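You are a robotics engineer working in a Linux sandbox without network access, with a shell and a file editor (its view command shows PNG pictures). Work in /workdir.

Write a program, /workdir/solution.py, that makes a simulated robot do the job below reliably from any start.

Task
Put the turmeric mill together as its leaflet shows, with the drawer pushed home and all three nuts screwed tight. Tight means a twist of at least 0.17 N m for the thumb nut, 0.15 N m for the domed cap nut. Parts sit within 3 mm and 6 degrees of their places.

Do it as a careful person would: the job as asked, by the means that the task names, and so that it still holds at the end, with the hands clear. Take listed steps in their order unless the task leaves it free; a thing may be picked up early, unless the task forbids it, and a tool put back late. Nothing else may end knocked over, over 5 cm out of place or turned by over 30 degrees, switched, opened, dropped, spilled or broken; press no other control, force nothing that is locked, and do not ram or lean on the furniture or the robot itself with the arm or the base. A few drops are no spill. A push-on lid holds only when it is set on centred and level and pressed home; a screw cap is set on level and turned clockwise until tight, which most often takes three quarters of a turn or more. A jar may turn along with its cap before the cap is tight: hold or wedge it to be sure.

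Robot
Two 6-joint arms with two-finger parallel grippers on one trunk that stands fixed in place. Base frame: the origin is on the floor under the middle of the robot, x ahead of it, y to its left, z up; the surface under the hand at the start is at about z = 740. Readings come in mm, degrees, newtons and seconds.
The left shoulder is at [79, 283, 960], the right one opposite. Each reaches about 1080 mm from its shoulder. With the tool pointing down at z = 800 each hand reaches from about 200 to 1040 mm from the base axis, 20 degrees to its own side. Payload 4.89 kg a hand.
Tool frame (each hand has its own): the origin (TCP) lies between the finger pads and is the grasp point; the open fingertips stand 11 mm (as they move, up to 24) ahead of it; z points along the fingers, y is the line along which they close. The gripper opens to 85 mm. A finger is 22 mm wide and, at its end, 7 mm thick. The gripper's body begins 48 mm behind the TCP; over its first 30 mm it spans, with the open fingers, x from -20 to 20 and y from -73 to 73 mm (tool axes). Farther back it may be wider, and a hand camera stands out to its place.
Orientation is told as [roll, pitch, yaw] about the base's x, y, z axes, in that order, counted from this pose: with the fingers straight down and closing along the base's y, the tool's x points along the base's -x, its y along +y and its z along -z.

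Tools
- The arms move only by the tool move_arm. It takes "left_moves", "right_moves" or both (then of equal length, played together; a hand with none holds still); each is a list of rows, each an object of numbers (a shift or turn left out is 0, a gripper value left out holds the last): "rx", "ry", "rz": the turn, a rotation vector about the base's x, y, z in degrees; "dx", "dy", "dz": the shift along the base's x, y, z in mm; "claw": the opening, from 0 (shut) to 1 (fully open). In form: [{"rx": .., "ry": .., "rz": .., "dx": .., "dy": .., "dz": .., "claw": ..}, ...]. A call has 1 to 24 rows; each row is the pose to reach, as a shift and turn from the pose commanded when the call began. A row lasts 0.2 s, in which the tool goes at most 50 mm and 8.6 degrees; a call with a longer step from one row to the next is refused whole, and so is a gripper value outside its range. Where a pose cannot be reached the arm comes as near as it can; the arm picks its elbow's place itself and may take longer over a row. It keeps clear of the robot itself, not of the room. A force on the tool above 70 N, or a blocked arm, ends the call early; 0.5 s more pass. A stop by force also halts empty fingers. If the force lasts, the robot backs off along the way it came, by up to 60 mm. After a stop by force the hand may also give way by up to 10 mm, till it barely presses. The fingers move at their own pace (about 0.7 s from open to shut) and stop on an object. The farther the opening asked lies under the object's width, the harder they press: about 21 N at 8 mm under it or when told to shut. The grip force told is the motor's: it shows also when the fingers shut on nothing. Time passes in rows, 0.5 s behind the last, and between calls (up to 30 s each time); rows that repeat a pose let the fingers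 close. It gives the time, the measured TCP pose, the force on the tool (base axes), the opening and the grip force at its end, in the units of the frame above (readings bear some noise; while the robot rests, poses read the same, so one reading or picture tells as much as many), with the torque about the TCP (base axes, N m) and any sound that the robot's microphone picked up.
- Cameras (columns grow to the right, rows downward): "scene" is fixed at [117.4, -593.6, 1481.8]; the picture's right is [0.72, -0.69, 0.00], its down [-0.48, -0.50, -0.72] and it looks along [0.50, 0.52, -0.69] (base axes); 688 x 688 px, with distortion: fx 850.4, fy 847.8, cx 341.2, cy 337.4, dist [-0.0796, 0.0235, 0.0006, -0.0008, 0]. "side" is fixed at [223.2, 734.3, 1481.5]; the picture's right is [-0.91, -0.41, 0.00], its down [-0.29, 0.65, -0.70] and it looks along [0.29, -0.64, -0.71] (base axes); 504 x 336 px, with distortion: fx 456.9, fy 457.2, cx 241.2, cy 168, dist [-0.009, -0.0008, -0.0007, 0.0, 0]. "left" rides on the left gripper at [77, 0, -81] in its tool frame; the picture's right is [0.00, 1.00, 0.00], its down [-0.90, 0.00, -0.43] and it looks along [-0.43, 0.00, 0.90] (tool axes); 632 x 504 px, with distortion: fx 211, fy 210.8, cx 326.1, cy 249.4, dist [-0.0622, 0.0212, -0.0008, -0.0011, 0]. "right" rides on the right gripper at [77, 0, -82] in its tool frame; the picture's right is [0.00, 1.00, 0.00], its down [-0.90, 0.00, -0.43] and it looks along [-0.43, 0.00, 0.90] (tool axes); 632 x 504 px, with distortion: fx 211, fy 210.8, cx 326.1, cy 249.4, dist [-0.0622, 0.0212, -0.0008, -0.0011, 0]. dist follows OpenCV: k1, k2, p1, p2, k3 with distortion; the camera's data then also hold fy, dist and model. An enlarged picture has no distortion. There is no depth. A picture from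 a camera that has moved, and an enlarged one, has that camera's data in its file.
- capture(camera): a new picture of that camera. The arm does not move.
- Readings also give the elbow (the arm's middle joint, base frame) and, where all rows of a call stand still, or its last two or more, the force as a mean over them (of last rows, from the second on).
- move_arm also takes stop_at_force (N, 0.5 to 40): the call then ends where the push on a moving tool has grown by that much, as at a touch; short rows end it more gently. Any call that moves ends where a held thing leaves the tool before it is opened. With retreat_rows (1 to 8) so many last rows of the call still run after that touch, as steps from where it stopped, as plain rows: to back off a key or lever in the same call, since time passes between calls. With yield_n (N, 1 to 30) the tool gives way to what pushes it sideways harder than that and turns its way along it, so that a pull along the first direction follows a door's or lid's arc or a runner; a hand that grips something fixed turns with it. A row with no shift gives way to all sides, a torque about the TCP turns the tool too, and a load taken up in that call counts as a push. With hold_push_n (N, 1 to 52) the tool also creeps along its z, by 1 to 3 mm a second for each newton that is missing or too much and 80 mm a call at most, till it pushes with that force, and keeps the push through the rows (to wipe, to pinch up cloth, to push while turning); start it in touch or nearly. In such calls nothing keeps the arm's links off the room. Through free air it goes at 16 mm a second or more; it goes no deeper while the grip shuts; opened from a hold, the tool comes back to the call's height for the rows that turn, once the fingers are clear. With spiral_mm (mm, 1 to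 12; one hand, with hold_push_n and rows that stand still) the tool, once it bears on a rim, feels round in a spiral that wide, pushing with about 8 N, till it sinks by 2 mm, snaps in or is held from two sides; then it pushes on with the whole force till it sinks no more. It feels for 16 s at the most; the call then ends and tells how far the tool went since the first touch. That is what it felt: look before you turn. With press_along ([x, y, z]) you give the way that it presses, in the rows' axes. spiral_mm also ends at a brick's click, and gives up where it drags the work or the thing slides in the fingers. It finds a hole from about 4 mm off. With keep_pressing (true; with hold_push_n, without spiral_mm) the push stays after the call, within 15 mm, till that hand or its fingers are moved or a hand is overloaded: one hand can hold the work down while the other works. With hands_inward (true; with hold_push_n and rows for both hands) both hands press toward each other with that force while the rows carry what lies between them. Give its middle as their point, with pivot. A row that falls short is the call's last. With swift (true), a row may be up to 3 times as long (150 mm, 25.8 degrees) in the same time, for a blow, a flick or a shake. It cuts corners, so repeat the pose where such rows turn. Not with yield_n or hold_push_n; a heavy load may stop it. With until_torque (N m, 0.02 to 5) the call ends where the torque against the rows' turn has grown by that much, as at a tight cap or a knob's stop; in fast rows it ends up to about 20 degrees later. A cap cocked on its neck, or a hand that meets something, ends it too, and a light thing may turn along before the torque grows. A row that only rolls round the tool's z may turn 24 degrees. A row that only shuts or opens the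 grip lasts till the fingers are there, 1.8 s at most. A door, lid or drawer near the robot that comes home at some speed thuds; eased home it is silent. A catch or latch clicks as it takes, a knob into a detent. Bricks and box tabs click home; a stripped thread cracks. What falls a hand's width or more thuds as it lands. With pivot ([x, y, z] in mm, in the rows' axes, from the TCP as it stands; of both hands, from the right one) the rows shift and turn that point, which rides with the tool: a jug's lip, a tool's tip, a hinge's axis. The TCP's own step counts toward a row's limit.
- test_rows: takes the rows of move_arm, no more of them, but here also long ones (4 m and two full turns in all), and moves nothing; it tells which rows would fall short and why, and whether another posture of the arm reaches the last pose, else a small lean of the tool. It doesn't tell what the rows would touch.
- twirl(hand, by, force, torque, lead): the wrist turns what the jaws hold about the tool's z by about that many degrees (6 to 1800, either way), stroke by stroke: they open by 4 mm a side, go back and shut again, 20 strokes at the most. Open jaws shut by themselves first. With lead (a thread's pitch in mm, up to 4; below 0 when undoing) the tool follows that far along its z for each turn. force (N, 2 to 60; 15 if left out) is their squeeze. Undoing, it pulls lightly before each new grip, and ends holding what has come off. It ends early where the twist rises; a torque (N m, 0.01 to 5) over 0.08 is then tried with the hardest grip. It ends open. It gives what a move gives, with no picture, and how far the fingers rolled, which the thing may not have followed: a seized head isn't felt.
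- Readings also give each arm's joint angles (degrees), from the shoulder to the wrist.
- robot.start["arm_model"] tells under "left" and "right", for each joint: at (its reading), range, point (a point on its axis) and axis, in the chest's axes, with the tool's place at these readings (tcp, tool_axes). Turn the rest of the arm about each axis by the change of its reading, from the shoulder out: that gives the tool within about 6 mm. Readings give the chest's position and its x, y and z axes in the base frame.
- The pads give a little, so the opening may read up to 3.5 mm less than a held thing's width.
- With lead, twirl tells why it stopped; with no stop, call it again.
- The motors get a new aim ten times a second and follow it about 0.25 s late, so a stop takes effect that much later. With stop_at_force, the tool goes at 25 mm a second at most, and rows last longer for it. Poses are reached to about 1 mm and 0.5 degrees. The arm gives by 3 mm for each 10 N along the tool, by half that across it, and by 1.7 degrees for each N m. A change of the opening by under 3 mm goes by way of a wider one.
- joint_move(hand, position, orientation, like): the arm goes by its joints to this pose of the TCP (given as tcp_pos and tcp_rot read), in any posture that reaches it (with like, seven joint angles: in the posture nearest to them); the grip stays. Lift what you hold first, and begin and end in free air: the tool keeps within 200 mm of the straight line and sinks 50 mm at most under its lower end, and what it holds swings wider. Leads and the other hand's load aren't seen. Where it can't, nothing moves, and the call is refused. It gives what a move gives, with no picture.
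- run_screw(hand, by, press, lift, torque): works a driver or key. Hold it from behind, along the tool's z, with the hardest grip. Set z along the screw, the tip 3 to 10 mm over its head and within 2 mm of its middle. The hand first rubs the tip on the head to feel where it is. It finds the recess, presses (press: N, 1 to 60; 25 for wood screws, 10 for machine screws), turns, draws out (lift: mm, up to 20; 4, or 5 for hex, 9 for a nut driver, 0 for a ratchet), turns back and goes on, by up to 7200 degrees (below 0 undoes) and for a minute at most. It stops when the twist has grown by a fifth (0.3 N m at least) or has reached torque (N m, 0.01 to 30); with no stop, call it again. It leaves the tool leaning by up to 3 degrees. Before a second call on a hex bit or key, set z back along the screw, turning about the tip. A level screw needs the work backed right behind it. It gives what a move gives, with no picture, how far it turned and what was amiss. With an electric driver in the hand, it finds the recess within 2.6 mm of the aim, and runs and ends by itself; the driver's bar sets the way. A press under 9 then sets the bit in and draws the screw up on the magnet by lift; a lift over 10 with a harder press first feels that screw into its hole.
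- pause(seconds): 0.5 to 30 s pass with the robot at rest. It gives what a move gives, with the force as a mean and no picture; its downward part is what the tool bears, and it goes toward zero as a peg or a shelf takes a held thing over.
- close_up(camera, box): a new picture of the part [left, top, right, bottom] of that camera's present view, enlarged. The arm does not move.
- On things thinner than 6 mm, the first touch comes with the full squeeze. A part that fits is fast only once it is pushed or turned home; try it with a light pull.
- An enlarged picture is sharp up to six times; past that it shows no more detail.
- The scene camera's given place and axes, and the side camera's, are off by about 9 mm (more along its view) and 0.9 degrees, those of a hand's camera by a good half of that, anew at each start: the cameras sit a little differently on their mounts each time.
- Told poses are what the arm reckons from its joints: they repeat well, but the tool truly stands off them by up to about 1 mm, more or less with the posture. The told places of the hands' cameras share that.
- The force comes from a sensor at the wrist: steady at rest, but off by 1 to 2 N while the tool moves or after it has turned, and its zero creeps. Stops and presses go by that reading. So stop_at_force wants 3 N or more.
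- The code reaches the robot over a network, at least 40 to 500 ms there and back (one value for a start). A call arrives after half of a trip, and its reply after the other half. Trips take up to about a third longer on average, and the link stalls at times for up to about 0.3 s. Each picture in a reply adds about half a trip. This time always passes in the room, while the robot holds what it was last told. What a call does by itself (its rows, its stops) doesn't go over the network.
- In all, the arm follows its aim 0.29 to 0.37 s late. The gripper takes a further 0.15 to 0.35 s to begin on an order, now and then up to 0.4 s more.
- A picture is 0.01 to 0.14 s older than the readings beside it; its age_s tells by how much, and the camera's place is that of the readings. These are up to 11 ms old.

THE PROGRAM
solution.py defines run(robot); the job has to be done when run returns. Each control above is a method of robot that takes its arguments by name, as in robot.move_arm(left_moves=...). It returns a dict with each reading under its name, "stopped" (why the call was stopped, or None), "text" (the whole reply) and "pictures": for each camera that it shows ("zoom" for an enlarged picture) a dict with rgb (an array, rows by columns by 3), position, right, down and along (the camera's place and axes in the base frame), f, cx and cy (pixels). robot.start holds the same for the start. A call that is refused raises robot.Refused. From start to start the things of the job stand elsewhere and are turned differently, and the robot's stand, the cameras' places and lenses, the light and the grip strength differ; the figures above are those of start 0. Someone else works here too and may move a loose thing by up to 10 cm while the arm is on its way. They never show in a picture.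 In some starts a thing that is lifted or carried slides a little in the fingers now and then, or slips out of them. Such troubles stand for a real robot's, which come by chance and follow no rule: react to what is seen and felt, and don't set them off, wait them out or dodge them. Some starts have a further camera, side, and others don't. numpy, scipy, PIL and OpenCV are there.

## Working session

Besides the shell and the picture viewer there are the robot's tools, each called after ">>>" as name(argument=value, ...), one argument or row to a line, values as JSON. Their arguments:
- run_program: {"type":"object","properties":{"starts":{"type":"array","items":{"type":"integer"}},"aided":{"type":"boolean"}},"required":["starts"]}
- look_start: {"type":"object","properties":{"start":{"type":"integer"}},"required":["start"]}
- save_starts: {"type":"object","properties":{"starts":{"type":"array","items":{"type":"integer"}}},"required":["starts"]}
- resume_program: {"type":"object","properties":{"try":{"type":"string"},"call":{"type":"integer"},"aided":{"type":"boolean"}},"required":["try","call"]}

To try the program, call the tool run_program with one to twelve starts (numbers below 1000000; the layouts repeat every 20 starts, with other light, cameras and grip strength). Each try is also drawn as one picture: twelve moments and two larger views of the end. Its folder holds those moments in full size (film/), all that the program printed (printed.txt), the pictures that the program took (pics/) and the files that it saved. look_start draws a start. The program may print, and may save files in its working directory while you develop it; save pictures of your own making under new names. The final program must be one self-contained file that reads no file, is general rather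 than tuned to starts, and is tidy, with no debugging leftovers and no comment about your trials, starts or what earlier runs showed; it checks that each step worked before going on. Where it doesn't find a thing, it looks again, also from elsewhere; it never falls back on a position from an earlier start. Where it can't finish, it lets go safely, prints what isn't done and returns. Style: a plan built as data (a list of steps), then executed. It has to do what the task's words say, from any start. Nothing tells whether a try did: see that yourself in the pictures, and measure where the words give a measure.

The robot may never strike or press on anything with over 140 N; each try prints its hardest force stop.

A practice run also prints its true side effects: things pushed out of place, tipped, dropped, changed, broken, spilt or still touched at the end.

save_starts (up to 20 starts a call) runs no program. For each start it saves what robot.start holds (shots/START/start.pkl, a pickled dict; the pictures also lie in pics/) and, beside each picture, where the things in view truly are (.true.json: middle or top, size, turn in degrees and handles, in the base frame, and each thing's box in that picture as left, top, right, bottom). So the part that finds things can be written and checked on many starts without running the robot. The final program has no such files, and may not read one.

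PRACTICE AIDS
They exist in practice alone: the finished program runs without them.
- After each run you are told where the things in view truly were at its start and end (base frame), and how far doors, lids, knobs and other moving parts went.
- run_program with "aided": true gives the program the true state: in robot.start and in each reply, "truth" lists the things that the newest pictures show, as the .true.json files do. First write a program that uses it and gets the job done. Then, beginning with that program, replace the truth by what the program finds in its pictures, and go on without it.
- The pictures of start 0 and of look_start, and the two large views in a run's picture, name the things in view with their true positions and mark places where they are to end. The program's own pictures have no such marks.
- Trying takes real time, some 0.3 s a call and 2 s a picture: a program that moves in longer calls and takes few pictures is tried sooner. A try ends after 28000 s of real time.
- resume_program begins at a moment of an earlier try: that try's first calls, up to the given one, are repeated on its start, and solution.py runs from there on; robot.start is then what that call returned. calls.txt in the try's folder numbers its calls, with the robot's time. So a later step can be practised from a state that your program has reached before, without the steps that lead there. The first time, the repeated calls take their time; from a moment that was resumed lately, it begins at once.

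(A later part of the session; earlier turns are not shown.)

View /workdir/my/scenes0.jpg

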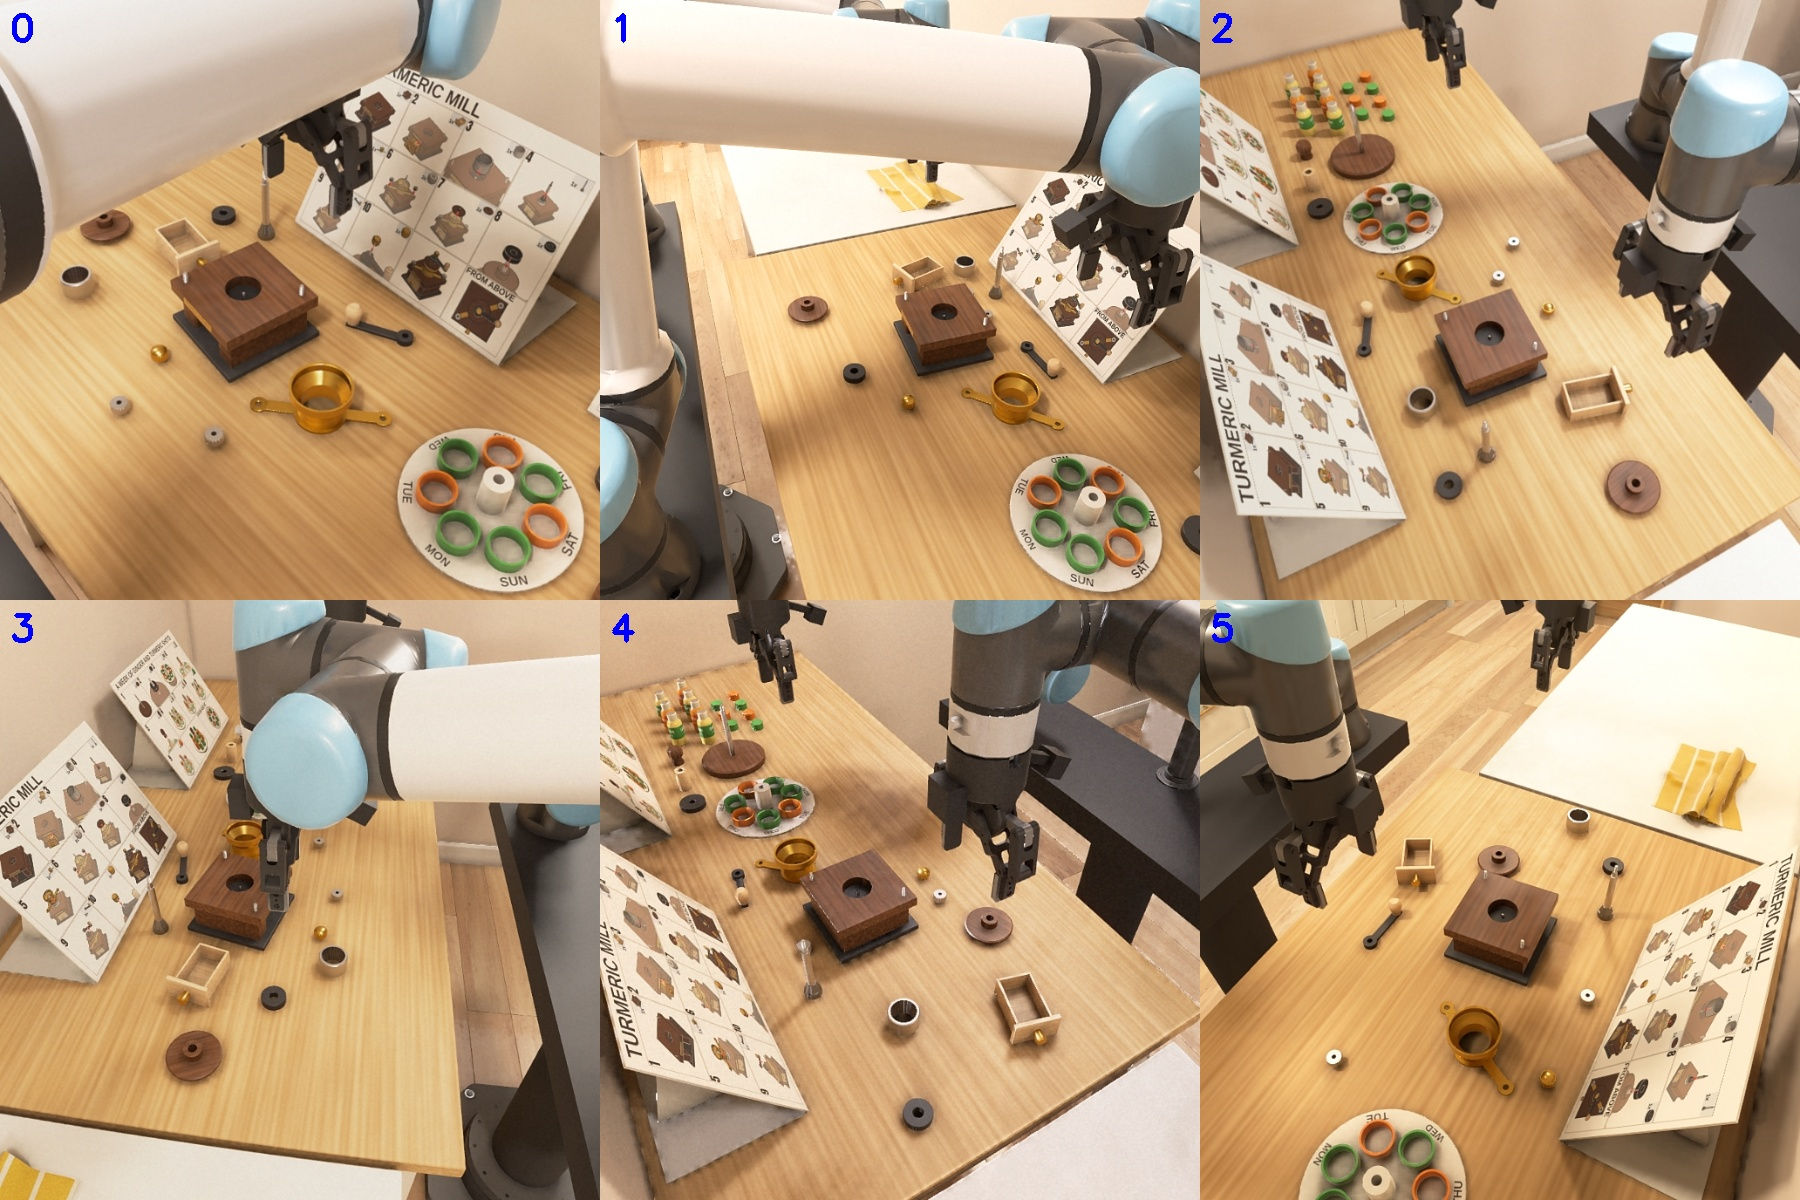

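```bash
cd /workdir; cat > my/lay.py <<'E'
import pickle, json, numpy as np, cv2
def truth(s):
    th={}
    for c in ['scene','right','left','side']:
        for t in json.load(open(f'/workdir/shots/{s}/pics/000_{c}.true.json'))['things']:
            th[(t['name'],tuple(t['centre']))]=t
    return list(th.values())
if __name__=='__main__':
    ims=[]
    k=0.4
    for s in range(20):
        im=np.full((330,480,3),255,np.uint8)
        P=lambda x,y:(int((600-y)*k),int((1050-x)*k))
        for t in truth(s):
            if 'size' not in t: continue
            a=np.radians(t['yaw']);u=np.array([np.cos(a),np.sin(a)]);v=np.array([-u[1],u[0]]);c=np.array(t['centre'][:2]);w,h=t['size'][0]/2,t['size'][1]/2
            pts=np.array([P(*(c+u*i*w+v*j*h)) for i,j in [(1,1),(1,-1),(-1,-1),(-1,1)]])
            cv2.polylines(im,[pts],True,(0,0,0))
            if t['name'] in('mill box','mill drawer'): cv2.line(im,P(*c),P(*(c-v*h*1.3)),(0,0,255),2)
            if t['name'] in('mill hopper',): cv2.line(im,P(*(c+(u+v)*w)),P(*(c-(u+v)*w)),(0,160,255),2)
            cv2.putText(im,t['name'].split()[-1][:4],P(*c),0,0.35,(255,0,0))
        cv2.line(im,P(300,600),P(300,-600),(200,200,200));cv2.line(im,P(250,0),P(1000,0),(200,200,200))
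        cv2.putText(im,str(s),(5,25),0,0.9,(0,0,255),2); cv2.rectangle(im,(0,0),(479,329),(0,0,0))
        ims.append(im)
    cv2.imwrite('my/layouts.png',np.vstack([np.hstack(ims[i:i+4]) for i in range(0,20,4)]))
E
python3 my/lay.py; grep -E "==|mill box|leaflet" my/truth.txt | cut -c1-110 | sed -n 25,80p; awk '{print $1,$2}' my/truth.txt | sort | uniq -c | grep -v ==
```

```text
== 10 [551.6, 100.8, 1093.2] [488.9, -360.9, 1067.8] [-0.1, 0.0, 959.9] [ 423.2 -832.4 1415.2] 555.9 (688, 688
    mill box [459.0, -49.0, 787.0] [150.0, 150.0, 94.0] 72.0 0 [740.0, 834.0]
== 11 [650.3, 364.3, 1097.9] [644.8, -231.4, 1066.0] [-0.1, 0.0, 960.1] [ 294.4  803.8 1356.3] 748.1 (688, 688
    mill box [569.0, 34.0, 787.0] [150.0, 150.0, 94.0] -102.0 0 [740.0, 834.0]
    mill leaflet [877.0, 54.0, 873.0] [420.0, 193.0, 265.0] -91.0 0 [740.0, 1005.0]
== 12 [504.2, 245.4, 1112.7] [529.3, -184.4, 1111.9] [-0.1, 0.1, 960.1] [ 840.3 -680.  1860.8] 850.4 (688, 688
    mill box [631.0, -42.0, 787.0] [150.0, 150.0, 94.0] -90.0 0 [740.0, 834.0]
== 13 [566.3, 208.2, 1093.1] [581.2, -268.9, 1092.7] [-0.1, -0.0, 960.0] [ 442.8  683.7 1418.1] 751.3 (688, 68
    mill box [663.0, -26.0, 787.0] [150.0, 150.0, 94.0] 72.0 0 [740.0, 834.0]
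== 14 [551.1, 226.1, 1061.9] [531.1, -178.9, 1065.4] [0.0, 0.0, 960.0] [ 274.7  830.8 1388.9] 643.5 (688, 688,
    mill box [507.0, 39.0, 787.0] [150.0, 150.0, 94.0] -85.0 0 [740.0, 834.0]
== 15 [534.3, 169.8, 1089.6] [535.6, -275.6, 1103.2] [-0.1, 0.1, 960.1] [ 390.3  630.2 1488.5] 769.6 (688, 688
    mill box [619.0, -29.0, 787.0] [150.0, 150.0, 94.0] 178.0 0 [740.0, 834.0]
== 16 [603.5, 265.9, 1058.1] [650.1, -224.5, 1025.5] [-0.0, 0.0, 960.1] [ 192.5 -368.4 1619.2] 615.7 (688, 688
    mill box [619.0, 119.0, 787.0] [150.0, 150.0, 94.0] -101.0 0 [740.0, 834.0]
    mill leaflet [900.0, 115.0, 873.0] [420.0, 193.0, 265.0] -85.0 0 [740.0, 1005.0]
== 17 [533.7, 170.7, 1111.5] [692.3, -371.1, 1021.4] [-0.1, -0.0, 959.9] [ 252.9  666.  1462.1] 677.3 (688, 68
    carousel leaflet [939.0, -640.0, 873.0] [420.0, 193.0, 265.0] -90.0 0 [740.0, 1005.0]
    mill box [631.0, -18.0, 787.0] [150.0, 150.0, 94.0] -86.0 0 [740.0, 834.0]
== 18 [634.6, 200.5, 1024.7] [634.4, -336.2, 1101.5] [0.0, -0.2, 959.9] [  254.2 -1001.   1578.9] 850.4 (688, 
    mill box [668.0, -58.0, 787.0] [150.0, 150.0, 94.0] -92.0 0 [740.0, 834.0]
== 19 [541.1, 147.7, 1043.3] [572.2, -361.8, 1037.2] [-0.1, -0.1, 960.0] [ 874.9 -536.4 1554.2] 657.2 (688, 68
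    mill box [682.0, -16.0, 787.0] [150.0, 150.0, 94.0] -88.0 0 [740.0, 834.0]
      8 bearing ring
     20 burr shaft
      5 carousel foot
      1 carousel leaflet
      5 column sleeve
      1 compress cloth
     19 day turntable
     20 domed cap
     20 grind collar
     20 hopper lid
     20 mill box
     20 mill crank
     20 mill drawer
     20 mill hopper
      6 mill leaflet
     20 ring burr
     40 thumb nut
```

View /workdir/my/layouts.png

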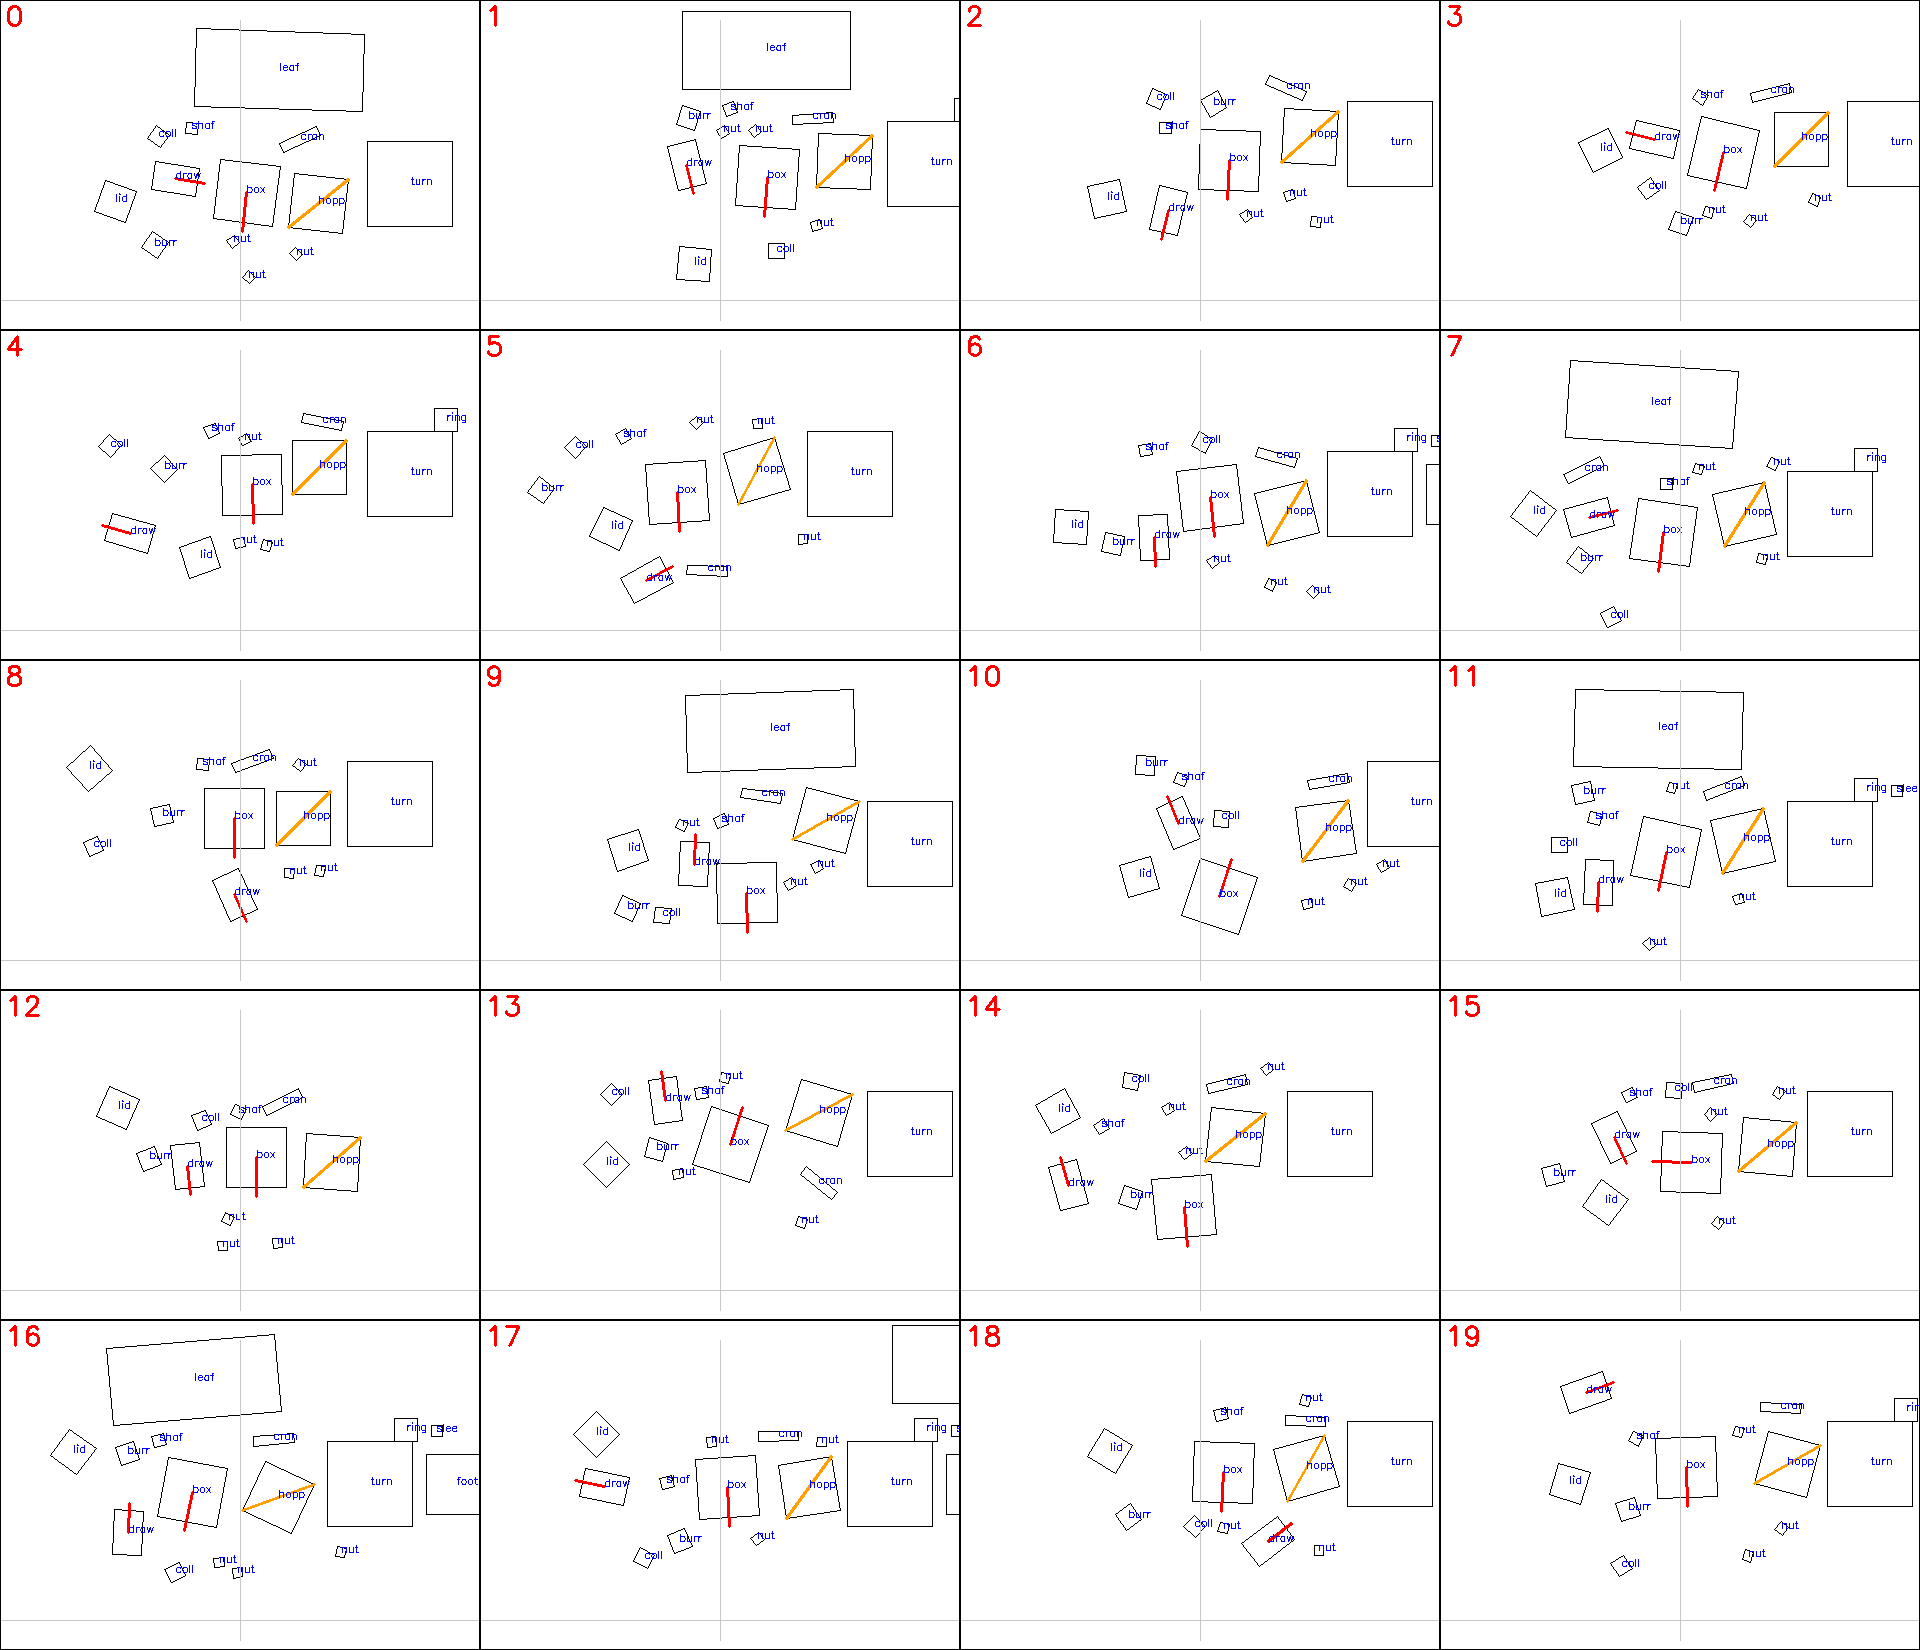

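```bash
cd /workdir; cat > solution.py <<'E'
import numpy as np, cv2, pickle
from scipy.spatial.transform import Rotation as Rot
R0=np.diag([-1.,1,-1])
def run(robot):
    st={'r':robot.start}
    def pose(h):
        r=st['r']; return np.array(r[h+'_tcp_pos']), Rot.from_euler('xyz',r[h+'_tcp_rot'],degrees=True)
    def go(h,p,rpy=(0,0,0),claw=None):
        p0,r0=pose(h); d=np.array(p)-p0; rv=(Rot.from_euler('xyz',rpy,degrees=True)*r0.inv()).as_rotvec(degrees=True)
        n=int(max(1,np.ceil(np.linalg.norm(d)/45),np.ceil(np.linalg.norm(rv)/8)))
        rows=[dict(zip(['dx','dy','dz','rx','ry','rz'],map(float,np.r_[d,rv]*(i+1)/n))) for i in range(n)]
        if claw is not None:
            for r in rows: r['claw']=claw
        st['r']=robot.move_arm(**{h+'_moves':rows}); print(st['r']['text'],list(st['r'].keys()), list(st['r'].get('pictures',{}).keys()))
    go('right',[400,-500,1150])
    go('left',[500,500,1100])
    r=robot.capture(camera='scene'); print(r['text'], r.keys())
    r=robot.close_up(camera='scene',box=[335,70,688,423]); print(r['text'],{k:(v.shape if k=='rgb' else v) for k,v in r['pictures']['zoom'].items()})
    for b in ([380,80,540,240],[500,130,688,318],[335,170,495,330],[440,250,620,430]):
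        robot.close_up(camera='scene',box=b)
    go('right',[720,-90,1000],(0,-30,0))
    r=robot.capture(camera='right')
    r=robot.close_up(camera='right',box=[166,0,486,300]); print(r['text'],{k:(v.shape if k=='rgb' else v) for k,v in r['pictures']['zoom'].items()})
E
```

```text
(no output)
```

>>> run_program(
  starts=[0],
  aided=true,
)

```text
start 0: the program ran to its end; ended at 13 s after 11 calls; force stops 0; side effects: none; picture: runs/002_start0/film.png
truly, at the start (base frame, mm): mill box middle [568.0, -17.0, 787.0], turned -97.0 degrees; mill drawer middle [603.0, 161.0, 761.0], turned -9.0 degrees; ring burr middle [437.0, 213.0, 755.0], turned 56.0 degrees; burr shaft middle [729.0, 121.0, 803.0], turned -95.0 degrees; mill hopper middle [541.0, -196.0, 766.0], turned -96.0 degrees; hopper lid middle [547.0, 312.0, 753.0], turned 160.0 degrees; grind collar middle [708.0, 204.0, 746.0], turned -127.0 degrees; mill crank middle [701.0, -150.0, 758.0], turned 114.0 degrees; thumb nut middle [357.0, -22.0, 748.0], turned 46.0 degrees; thumb nut middle [415.0, -140.0, 748.0], turned 44.0 degrees; domed cap nut middle [446.0, 17.0, 750.0], turned -54.0 degrees; compress cloth middle [773.0, 625.0, 749.0], its own corners [[662.0, 769.0, 741.0], [856.0, 767.0, 744.0], [868.0, 497.0, 741.0], [669.0, 489.0, 741.0]], 45% lying open; day turntable middle [590.0, -425.0, 767.0], turned -90.0 degrees; mill leaflet middle [874.0, -99.0, 873.0], turned -92.0 degrees
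truly, at the end (base frame, mm): mill box middle [568.0, -17.0, 787.0], turned -97.0 degrees; mill drawer middle [603.0, 161.0, 761.0], turned -9.0 degrees; ring burr middle [437.0, 213.0, 755.0], turned 56.0 degrees; burr shaft middle [729.0, 121.0, 803.0], turned -95.0 degrees; mill hopper middle [541.0, -196.0, 766.0], turned -96.0 degrees; hopper lid middle [547.0, 312.0, 753.0], turned 160.0 degrees; grind collar middle [708.0, 204.0, 746.0], turned -127.0 degrees; mill crank middle [701.0, -150.0, 758.0], turned 114.0 degrees; thumb nut middle [357.0, -22.0, 748.0], turned 46.0 degrees; thumb nut middle [415.0, -140.0, 748.0], turned 44.0 degrees; domed cap nut middle [446.0, 17.0, 750.0], turned -54.0 degrees; mill leaflet middle [874.0, -99.0, 873.0], turned -92.0 degrees; day turntable middle [590.0, -425.0, 767.0], turned -90.0 degrees
3.9, 90.0, -35.7]
right_elbow: [-71.9, -316.0, 1351.1]
left joints allow a turn about the tool's z of: [140.0, -200.0]
chest position: [-0.2, -0.2, 960.0]
chest axes: [[1.0, 0.0001, 0.0], [-0.0001, 1.0, 0.0], [0.0, 0.0, 1.0]] ['stopped', 'text', 'clock', 'left_tcp_pos', 'left_tcp_rot', 'left_contact_force', 'left_ft_torque', 'left_width', 'left_gripper_force', 'left_joint angles', 'left_elbow', 'right_tcp_pos', 'right_tcp_rot', 'right_contact_force', 'right_ft_torque', 'right_width', 'right_gripper_force', 'right_joint angles', 'right_elbow', "left joints allow a turn about the tool's z of", 'chest position', 'chest axes', 'truth', 'pictures'] []
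taken dict_keys(['stopped', 'text', 'taken', 'truth', 'pictures'])
1.90 times; it has an f, cx and cy of its own {'position': array([ 117.4, -593.6, 1481.8]), 'right': array([ 0.7242, -0.6896,  0.    ]), 'down': array([-0.4785, -0.5025, -0.7201]), 'along': array([ 0.4966,  0.5215, -0.6939]), 'f': 1619.7, 'cx': 12.1, 'cy': 522.2, 'age_s': 0.069, 'rgb': (688, 688, 3)}
clock: 12.2
left_tcp_pos: [499.6, 499.7, 1099.7]
left_tcp_rot: [0.0, 0.0, 0.1]
left_contact_force: [0.0, -0.3, 0.6]
left_ft_torque: [0.05, 0.01, 0.0]
left_width: 85.3
left_gripper_force: 0.1
left_joint angles: [-27.7, -8.6, 0.0, 104.2, 95.6, 90.0, -27.7]
left_elbow: [7.0, 383.9, 1379.9]
right_tcp_pos: [720.1, -90.2, 999.9]
right_tcp_rot: [0.0, -29.8, 0.1]
right_contact_force: [0.0, 1.3, 1.3]
right_ft_torque: [-0.15, 0.12, -0.1]
right_width: 85.3
right_gripper_force: 0.0
right_joint angles: [19.1, 25.4, 0.0, 92.2, 146.1, 99.3, 16.7]
right_elbow: [230.1, -353.0, 1343.9]
right joints allow a turn about the tool's z of: [150.0, -190.0]
chest position: [-0.2, -0.2, 960.0]
chest axes: [[1.0, 0.0001, 0.0], [-0.0001, 1.0, 0.0], [0.0, 0.0, 1.0]] ['stopped', 'text', 'clock', 'left_tcp_pos', 'left_tcp_rot', 'left_contact_force', 'left_ft_torque', 'left_width', 'left_gripper_force', 'left_joint angles', 'left_elbow', 'right_tcp_pos', 'right_tcp_rot', 'right_contact_force', 'right_ft_torque', 'right_width', 'right_gripper_force', 'right_joint angles', 'right_elbow', "right joints allow a turn about the tool's z of", 'chest position', 'chest axes', 'truth', 'pictures'] []
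1.61 times; it has an f, cx and cy of its own {'position': array([ 612.3,  -90.8, 1031.7]), 'right': array([-0.0041,  1.    ,  0.001 ]), 'down': array([0.5674, 0.0015, 0.8234]), 'along': array([ 0.8234,  0.004 , -0.5674]), 'f': 339.5, 'cx': 315.2, 'cy': 419.6, 'age_s': 0.018, 'rgb': (504, 632, 3)}
```

```bash
cd /workdir; ls -R runs/002_start0 | head -60; cat runs/002_start0/calls.txt | cut -c1-200
```

```text
runs/002_start0:
calls.txt
film
film.png
pics
printed.txt
solution.py

runs/002_start0/film:
00_0s.png
01_0s.png
02_5s.png
03_5s.png
04_5s.png
05_5s.png
06_12s.png
07_12s.png
08_12s.png
09_12s.png
10_13s.png
11_13s.png

runs/002_start0/pics:
000_left.json
000_left.png
000_right.json
000_right.png
000_scene.json
000_scene.png
000_side.json
000_side.png
003_scene.json
003_scene.png
004_zoom.json
004_zoom.png
005_zoom.json
005_zoom.png
006_zoom.json
006_zoom.png
007_zoom.json
007_zoom.png
008_zoom.json
008_zoom.png
011_right.json
011_right.png
012_zoom.json
012_zoom.png
1 2.7 s move_arm
2 4.7 s move_arm
3 5.1 s capture
4 5.8 s close_up
5 6.4 s close_up
6 6.9 s close_up
7 7.5 s close_up
8 8.1 s close_up
9 12.2 s move_arm
10 12.6 s capture
11 13.1 s close_up
```

```bash
cd /workdir; python3 -c "
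import cv2,numpy as np
L=[cv2.imread(f'runs/002_start0/pics/00{i}_zoom.png') for i in (5,6,7,8)]
L=[cv2.resize(i,(688,688)) for i in L]
cv2.imwrite('my/a.jpg',np.vstack([np.hstack(L[:2]),np.hstack(L[2:])]))"
```

```text
(no output)
```

View /workdir/my/a.jpg

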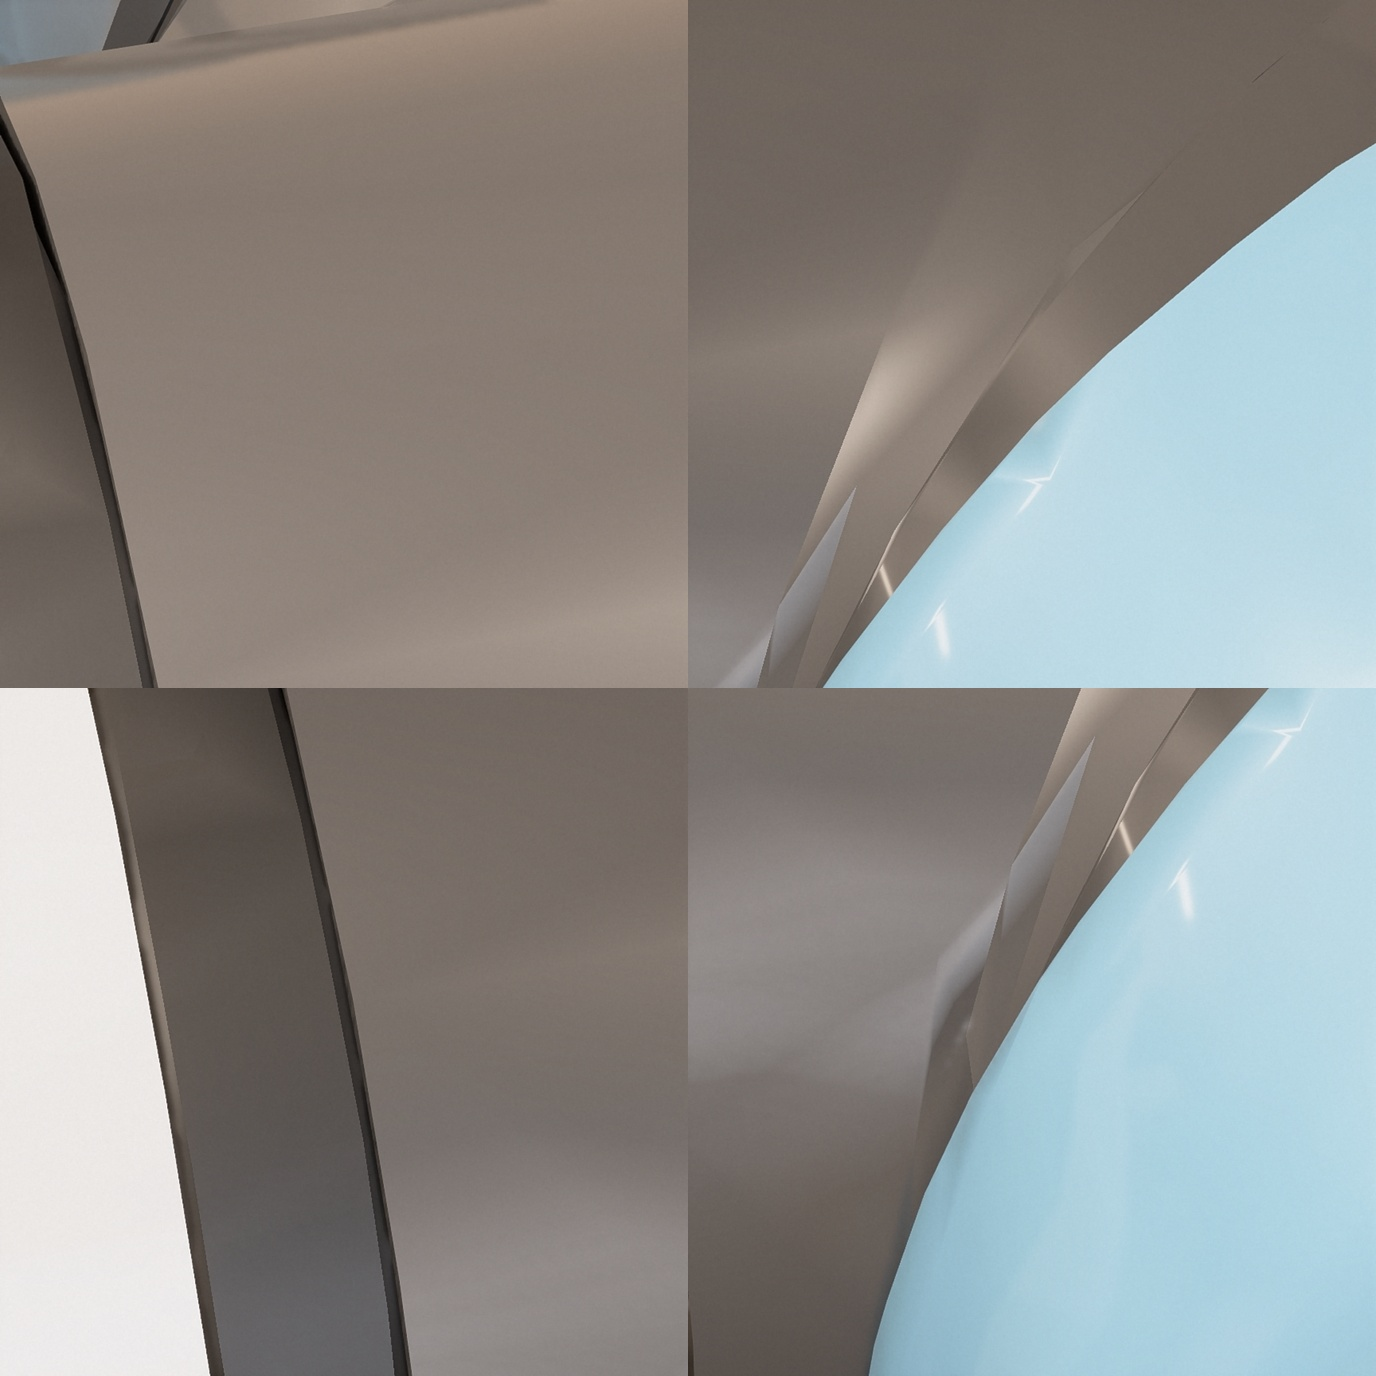

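```bash
cd /workdir; cat > my/probe_lib.py <<'E'
import numpy as np, cv2, pickle
from scipy.spatial.transform import Rotation as Rot
R0=np.diag([-1.,1,-1])
class P:
    def __init__(s,robot):
        s.robot=robot; s.r=robot.start; s.n=0; s.truth={}; s.upd(robot.start); s.log=[]
    def upd(s,r):
        if 'left_tcp_pos' in r: s.r=r
        s.last=r
        for t in r.get('truth',[]) if isinstance(r.get('truth',[]),list) else r['truth'].get('things',[]):
            s.truth[t['name']]=t
        return r
    def pose(s,h):
        return np.array(s.r[h+'_tcp_pos']), Rot.from_euler('xyz',s.r[h+'_tcp_rot'],degrees=True)
    def go(s,h,p,rpy=(0,0,0),claw=None,**kw):
        p0,r0=s.pose(h); d=np.array(p)-p0; rv=(Rot.from_euler('xyz',rpy,degrees=True)*r0.inv()).as_rotvec(degrees=True)
        n=int(max(1,np.ceil(np.linalg.norm(d)/45),np.ceil(np.linalg.norm(rv)/8)))
        rows=[dict(zip(['dx','dy','dz','rx','ry','rz'],map(float,np.r_[d,rv]*(i+1)/n))) for i in range(n)]
        if claw is not None:
            for r in rows: r['claw']=claw
        r=s.upd(s.robot.move_arm(**{h+'_moves':rows},**kw))
        print('go',h,np.round(p,1),rpy,'->',r[h+'_tcp_pos'],r[h+'_tcp_rot'],r[h+'_contact_force'],r[h+'_width'],r['stopped'])
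        return r
    def zoom(s,h,pt,half,name):
        p,r=s.pose(h); R=r.as_matrix()@R0
        c=p+R@np.array([77,0,-81.5]); A=R@np.array([[0,-.902,-.431],[1,0,0],[0,-.431,.902]])
        q=A.T@(np.array(pt)-c); u=326+211*q[0]/q[2]; v=249.4+211*q[1]/q[2]; w=max(211*half/q[2],20)
        box=[max(0,u-w*1.254),max(0,v-w),min(632,u+w*1.254),min(504,v+w)]
        r=s.upd(s.robot.close_up(camera=h,box=[int(round(b)) for b in box]))
        z=r['pictures']['zoom']; print(name,box,z['f'],z['rgb'].shape)
        s.log.append((name,z,s.r[h+'_tcp_pos'],s.r[h+'_tcp_rot'])); cv2.imwrite(name+'.png',z['rgb'][:,:,::-1])
        pickle.dump(s.log,open('log.pkl','wb'))
        return z
    def look(s,h,pt,dist,pitch,yaw,half,name,off=12):
        """camera at dist from pt; ray to pt is 'off' degrees above picture's middle; pitch = ray's angle from vertical"""
        tp=-(pitch-(25.5-off))
        r=Rot.from_euler('xyz',[0,tp,yaw],degrees=True); R=r.as_matrix()@R0
        ray=Rot.from_euler('xyz',[0,-pitch,yaw],degrees=True).apply([0,0,-1])
        c=np.array(pt)-ray*dist; p=c-R@np.array([77,0,-81.5])
        s.go(h,p,(0,tp,yaw)); return s.zoom(h,pt,half,name)
E
cat my/probe_lib.py > solution.py; cat >> solution.py <<'E'
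def run(robot):
    s=P(robot); print(robot.start['truth'] if 'truth' in robot.start else None)
    s.go('left',[500,500,1100])
    s.look('right',[874,-99,873],290,50,0,190,'leaf')
    for i,(y,z) in enumerate([(10,930),(-200,930),(10,810),(-200,810)]):
        s.look('right',[874+(z-873)*.6,y,z],240,45,0,95,f'leaf{i}',off=20)
    s.go('right',[560,-100,1050])
    s.look('right',[568,-17,820],220,0,0,100,'box_top',off=25)
    s.look('right',[568,-17,790],260,55,-7,90,'box_front')
    s.go('right',[500,-100,1050])
    s.look('right',[541,-196,766],200,0,0,80,'hop_top',off=25)
    s.look('right',[541,-196,766],220,55,0,70,'hop_side')
    s.look('right',[415,-140,748],160,10,0,30,'nut_top')
    s.look('right',[415,-140,748],180,50,0,30,'nut_side')
    s.look('right',[446,17,750],180,50,0,30,'cap_side')
    s.go('right',[600,-150,1000])
    s.look('right',[701,-150,750],200,0,0,60,'crank_top',off=25)
    s.look('right',[701,-150,750],240,50,-10,60,'crank_side')
    s.go('right',[500,-300,1100])
    s.look('left',[547,312,753],170,0,0,50,'lid_top',off=25)
    s.look('left',[547,312,753],200,60,0,50,'lid_side')
    s.look('left',[437,213,755],170,0,0,35,'burr_top',off=25)
    s.look('left',[437,213,755],200,50,-30,35,'burr_side')
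    s.go('left',[550,250,1000])
    s.look('left',[603,161,761],200,0,0,70,'drawer_top',off=25)
    s.look('left',[603,161,761],240,55,-30,70,'drawer_side')
    s.look('left',[708,204,746],170,0,0,30,'collar_top',off=25)
    s.look('left',[708,204,746],220,50,-30,30,'collar_side')
    s.look('left',[729,121,803],240,62,-45,70,'shaft_side')
    s.zoom('left',[729,121,850],25,'shaft_up')
    s.zoom('left',[729,121,760],25,'shaft_low')
    s.go('left',[600,200,1050])
    s.look('left',[729,121,866],160,0,0,25,'shaft_top',off=25)
E
```

```text
(no output)
```

>>> run_program(
  starts=[0],
  aided=true,
)

```text
start 0: the program ran to its end; ended at 90 s after 57 calls; force stops 0; side effects: none; picture: runs/003_start0/film.png
truly, at the start (base frame, mm): mill box middle [568.0, -17.0, 787.0], turned -97.0 degrees; mill drawer middle [603.0, 161.0, 761.0], turned -9.0 degrees; ring burr middle [437.0, 213.0, 755.0], turned 56.0 degrees; burr shaft middle [729.0, 121.0, 803.0], turned -95.0 degrees; mill hopper middle [541.0, -196.0, 766.0], turned -96.0 degrees; hopper lid middle [547.0, 312.0, 753.0], turned 160.0 degrees; grind collar middle [708.0, 204.0, 746.0], turned -127.0 degrees; mill crank middle [701.0, -150.0, 758.0], turned 114.0 degrees; thumb nut middle [357.0, -22.0, 748.0], turned 46.0 degrees; thumb nut middle [415.0, -140.0, 748.0], turned 44.0 degrees; domed cap nut middle [446.0, 17.0, 750.0], turned -54.0 degrees; compress cloth middle [773.0, 625.0, 749.0], its own corners [[662.0, 769.0, 741.0], [856.0, 767.0, 744.0], [868.0, 497.0, 741.0], [669.0, 489.0, 741.0]], 45% lying open; day turntable middle [590.0, -425.0, 767.0], turned -90.0 degrees; mill leaflet middle [874.0, -99.0, 873.0], turned -92.0 degrees
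truly, at the end (base frame, mm): mill box middle [568.0, -17.0, 787.0], turned -97.0 degrees; mill drawer middle [603.0, 161.0, 761.0], turned -9.0 degrees; ring burr middle [437.0, 213.0, 755.0], turned 56.0 degrees; burr shaft middle [729.0, 121.0, 803.0], turned -95.0 degrees; mill hopper middle [541.0, -196.0, 766.0], turned -96.0 degrees; hopper lid middle [547.0, 312.0, 753.0], turned 160.0 degrees; grind collar middle [708.0, 204.0, 746.0], turned -127.0 degrees; mill crank middle [701.0, -150.0, 758.0], turned 114.0 degrees; thumb nut middle [357.0, -22.0, 748.0], turned 46.0 degrees; thumb nut middle [415.0, -140.0, 748.0], turned 44.0 degrees; domed cap nut middle [446.0, 17.0, 750.0], turned -54.0 degrees; mill leaflet middle [874.0, -99.0, 873.0], turned -92.0 degrees; day turntable middle [590.0, -425.0, 767.0], turned -90.0 degrees
387.6660000639333), np.float64(197.315449011325)] 1048.5 (504, 632, 3)
go left [399.9 234.4 863.8] (0, -36.5, -30) -> [410.1, 232.3, 862.4] [-1.4, -33.1, -26.7] [0.4, 1.5, 0.8] 85.3 None
burr_side [np.float64(274.61721129722736), np.float64(165.94205557932352), np.float64(371.80419231908417), np.float64(243.44363534156983)] 1357.6 (504, 632, 3)
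go left [ 550  250 1000] (0, 0, 0) -> [550.4, 250.2, 1000.2] [0.1, 0.3, 0.0] [0.3, -0.2, 0.0] 85.3 None
go left [679.3 161.  878.8] (0, 0.5, 0) -> [679.1, 160.2, 878.7] [0.3, 0.4, -0.1] [-0.1, 0.3, 0.5] 85.3 None
drawer_top [np.float64(223.6698447594997), np.float64(69.15641971478621), np.float64(428.44243361572364), np.float64(232.45194511847356)] 622.9 (504, 632, 3)
go left [529.5 203.5 888.6] (0, -41.5, -30) -> [529.5, 204.1, 888.2] [-0.2, -41.5, -29.9] [-0.1, 1.9, 1.0] 85.3 None
drawer_side [np.float64(246.91977315975845), np.float64(141.95252885524047), np.float64(404.73004805011755), np.float64(267.79804312187457)] 825.7 (504, 632, 3)
go left [784.3 204.  833.8] (0, 0.5, 0) -> [784.3, 203.8, 834.0] [-0.1, 0.7, 0.0] [0.1, 0.1, 0.6] 85.3 None
collar_top [np.float64(275.1046488141644), np.float64(110.29991843243224), np.float64(377.8656092743256), np.float64(192.2464578743471)] 1244.0 (504, 632, 3)
go left [657.6 233.1 867.7] (0, -36.5, -30) -> [657.6, 233.4, 867.8] [0.2, -36.6, -30.0] [-0.3, 1.7, 0.5] 85.3 None
collar_side [np.float64(288.3988117716822), np.float64(174.81178383289725), np.float64(362.18141982566715), np.float64(233.64958929859498)] 1781.2 (504, 632, 3)
go left [658.4 191.6 919.3] (0, -48.5, -45) -> [658.2, 191.7, 918.6] [0.0, -48.6, -45.2] [-0.1, 2.2, 0.8] 85.3 None
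shaft_side [np.float64(247.39384848530472), np.float64(141.87362723078618), np.float64(405.36192474751056), np.float64(267.8449799119711)] 825.7 (504, 632, 3)
shaft_up [np.float64(296.55706177431483), np.float64(221.50442461301196), np.float64(356.24249360378843), np.float64(269.100462754538)] 2254.8 (504, 632, 3)
shaft_low [np.float64(299.4970427423447), np.float64(150.1311267660172), np.float64(353.22267421825785), np.float64(192.9745330466497)] 2410.6 (504, 632, 3)
go left [ 600  200 1050] (0, 0, 0) -> [599.9, 200.1, 1050.6] [0.0, -0.2, 0.1] [-0.3, -0.1, 0.1] 85.3 None
go left [805.3 121.  943.8] (0, 0.5, 0) -> [806.0, 120.6, 943.2] [0.1, 1.0, 0.1] [-0.2, -0.2, 0.2] 85.3 None
shaft_top [np.float64(280.9385561633535), np.float64(114.37647502894065), np.float64(372.2183080491046), np.float64(187.1673457512302)] 1398.1 (504, 632, 3)
```

```bash
cd /workdir; ls . runs/003_start0; cat > my/mont.py <<'E'
import cv2,numpy as np,sys
def mont(files,out,cols=3,w=632,h=504,rot=False):
    L=[]
    for f in files:
        im=cv2.imread(f) if isinstance(f,str) else f
        if rot: im=im[::-1,::-1]
        k=min(w/im.shape[1],h/im.shape[0]); im=cv2.resize(im,None,fx=k,fy=k,interpolation=cv2.INTER_AREA if k<1 else cv2.INTER_CUBIC)
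        c=np.zeros((h,w,3),np.uint8); c[:im.shape[0],:im.shape[1]]=im[:h,:w]
        if isinstance(f,str): cv2.putText(c,f.split('/')[-1][:-4],(4,16),0,0.5,(255,0,0),1)
        L.append(c)
    while len(L)%cols: L.append(np.zeros_like(L[0]))
    cv2.imwrite(out,np.vstack([np.hstack(L[i:i+cols]) for i in range(0,len(L),cols)]),[cv2.IMWRITE_JPEG_QUALITY,92])
if __name__=='__main__':
    a=sys.argv[1:]; rot='-r' in a; a=[x for x in a if x!='-r']
    w=632
    if a[0].startswith('-w'): w=int(a[0][2:]); a=a[1:]
    mont(a[2:],a[0],int(a[1]),w=w,h=int(w*504/632),rot=rot)
E
cd runs/003_start0; python3 ../../my/mont.py -r ../../my/a.jpg 2 leaf0.png leaf1.png leaf2.png leaf3.png
```

```text
.:
my
pics
runs
shots
solution.py
start0

runs/003_start0:
box_front.png
box_top.png
burr_side.png
burr_top.png
calls.txt
cap_side.png
collar_side.png
collar_top.png
crank_side.png
crank_top.png
drawer_side.png
drawer_top.png
film
film.png
hop_side.png
hop_top.png
leaf.png
leaf0.png
leaf1.png
leaf2.png
leaf3.png
lid_side.png
lid_top.png
log.pkl
nut_side.png
nut_top.png
pics
printed.txt
shaft_low.png
shaft_side.png
shaft_top.png
shaft_up.png
solution.py
```

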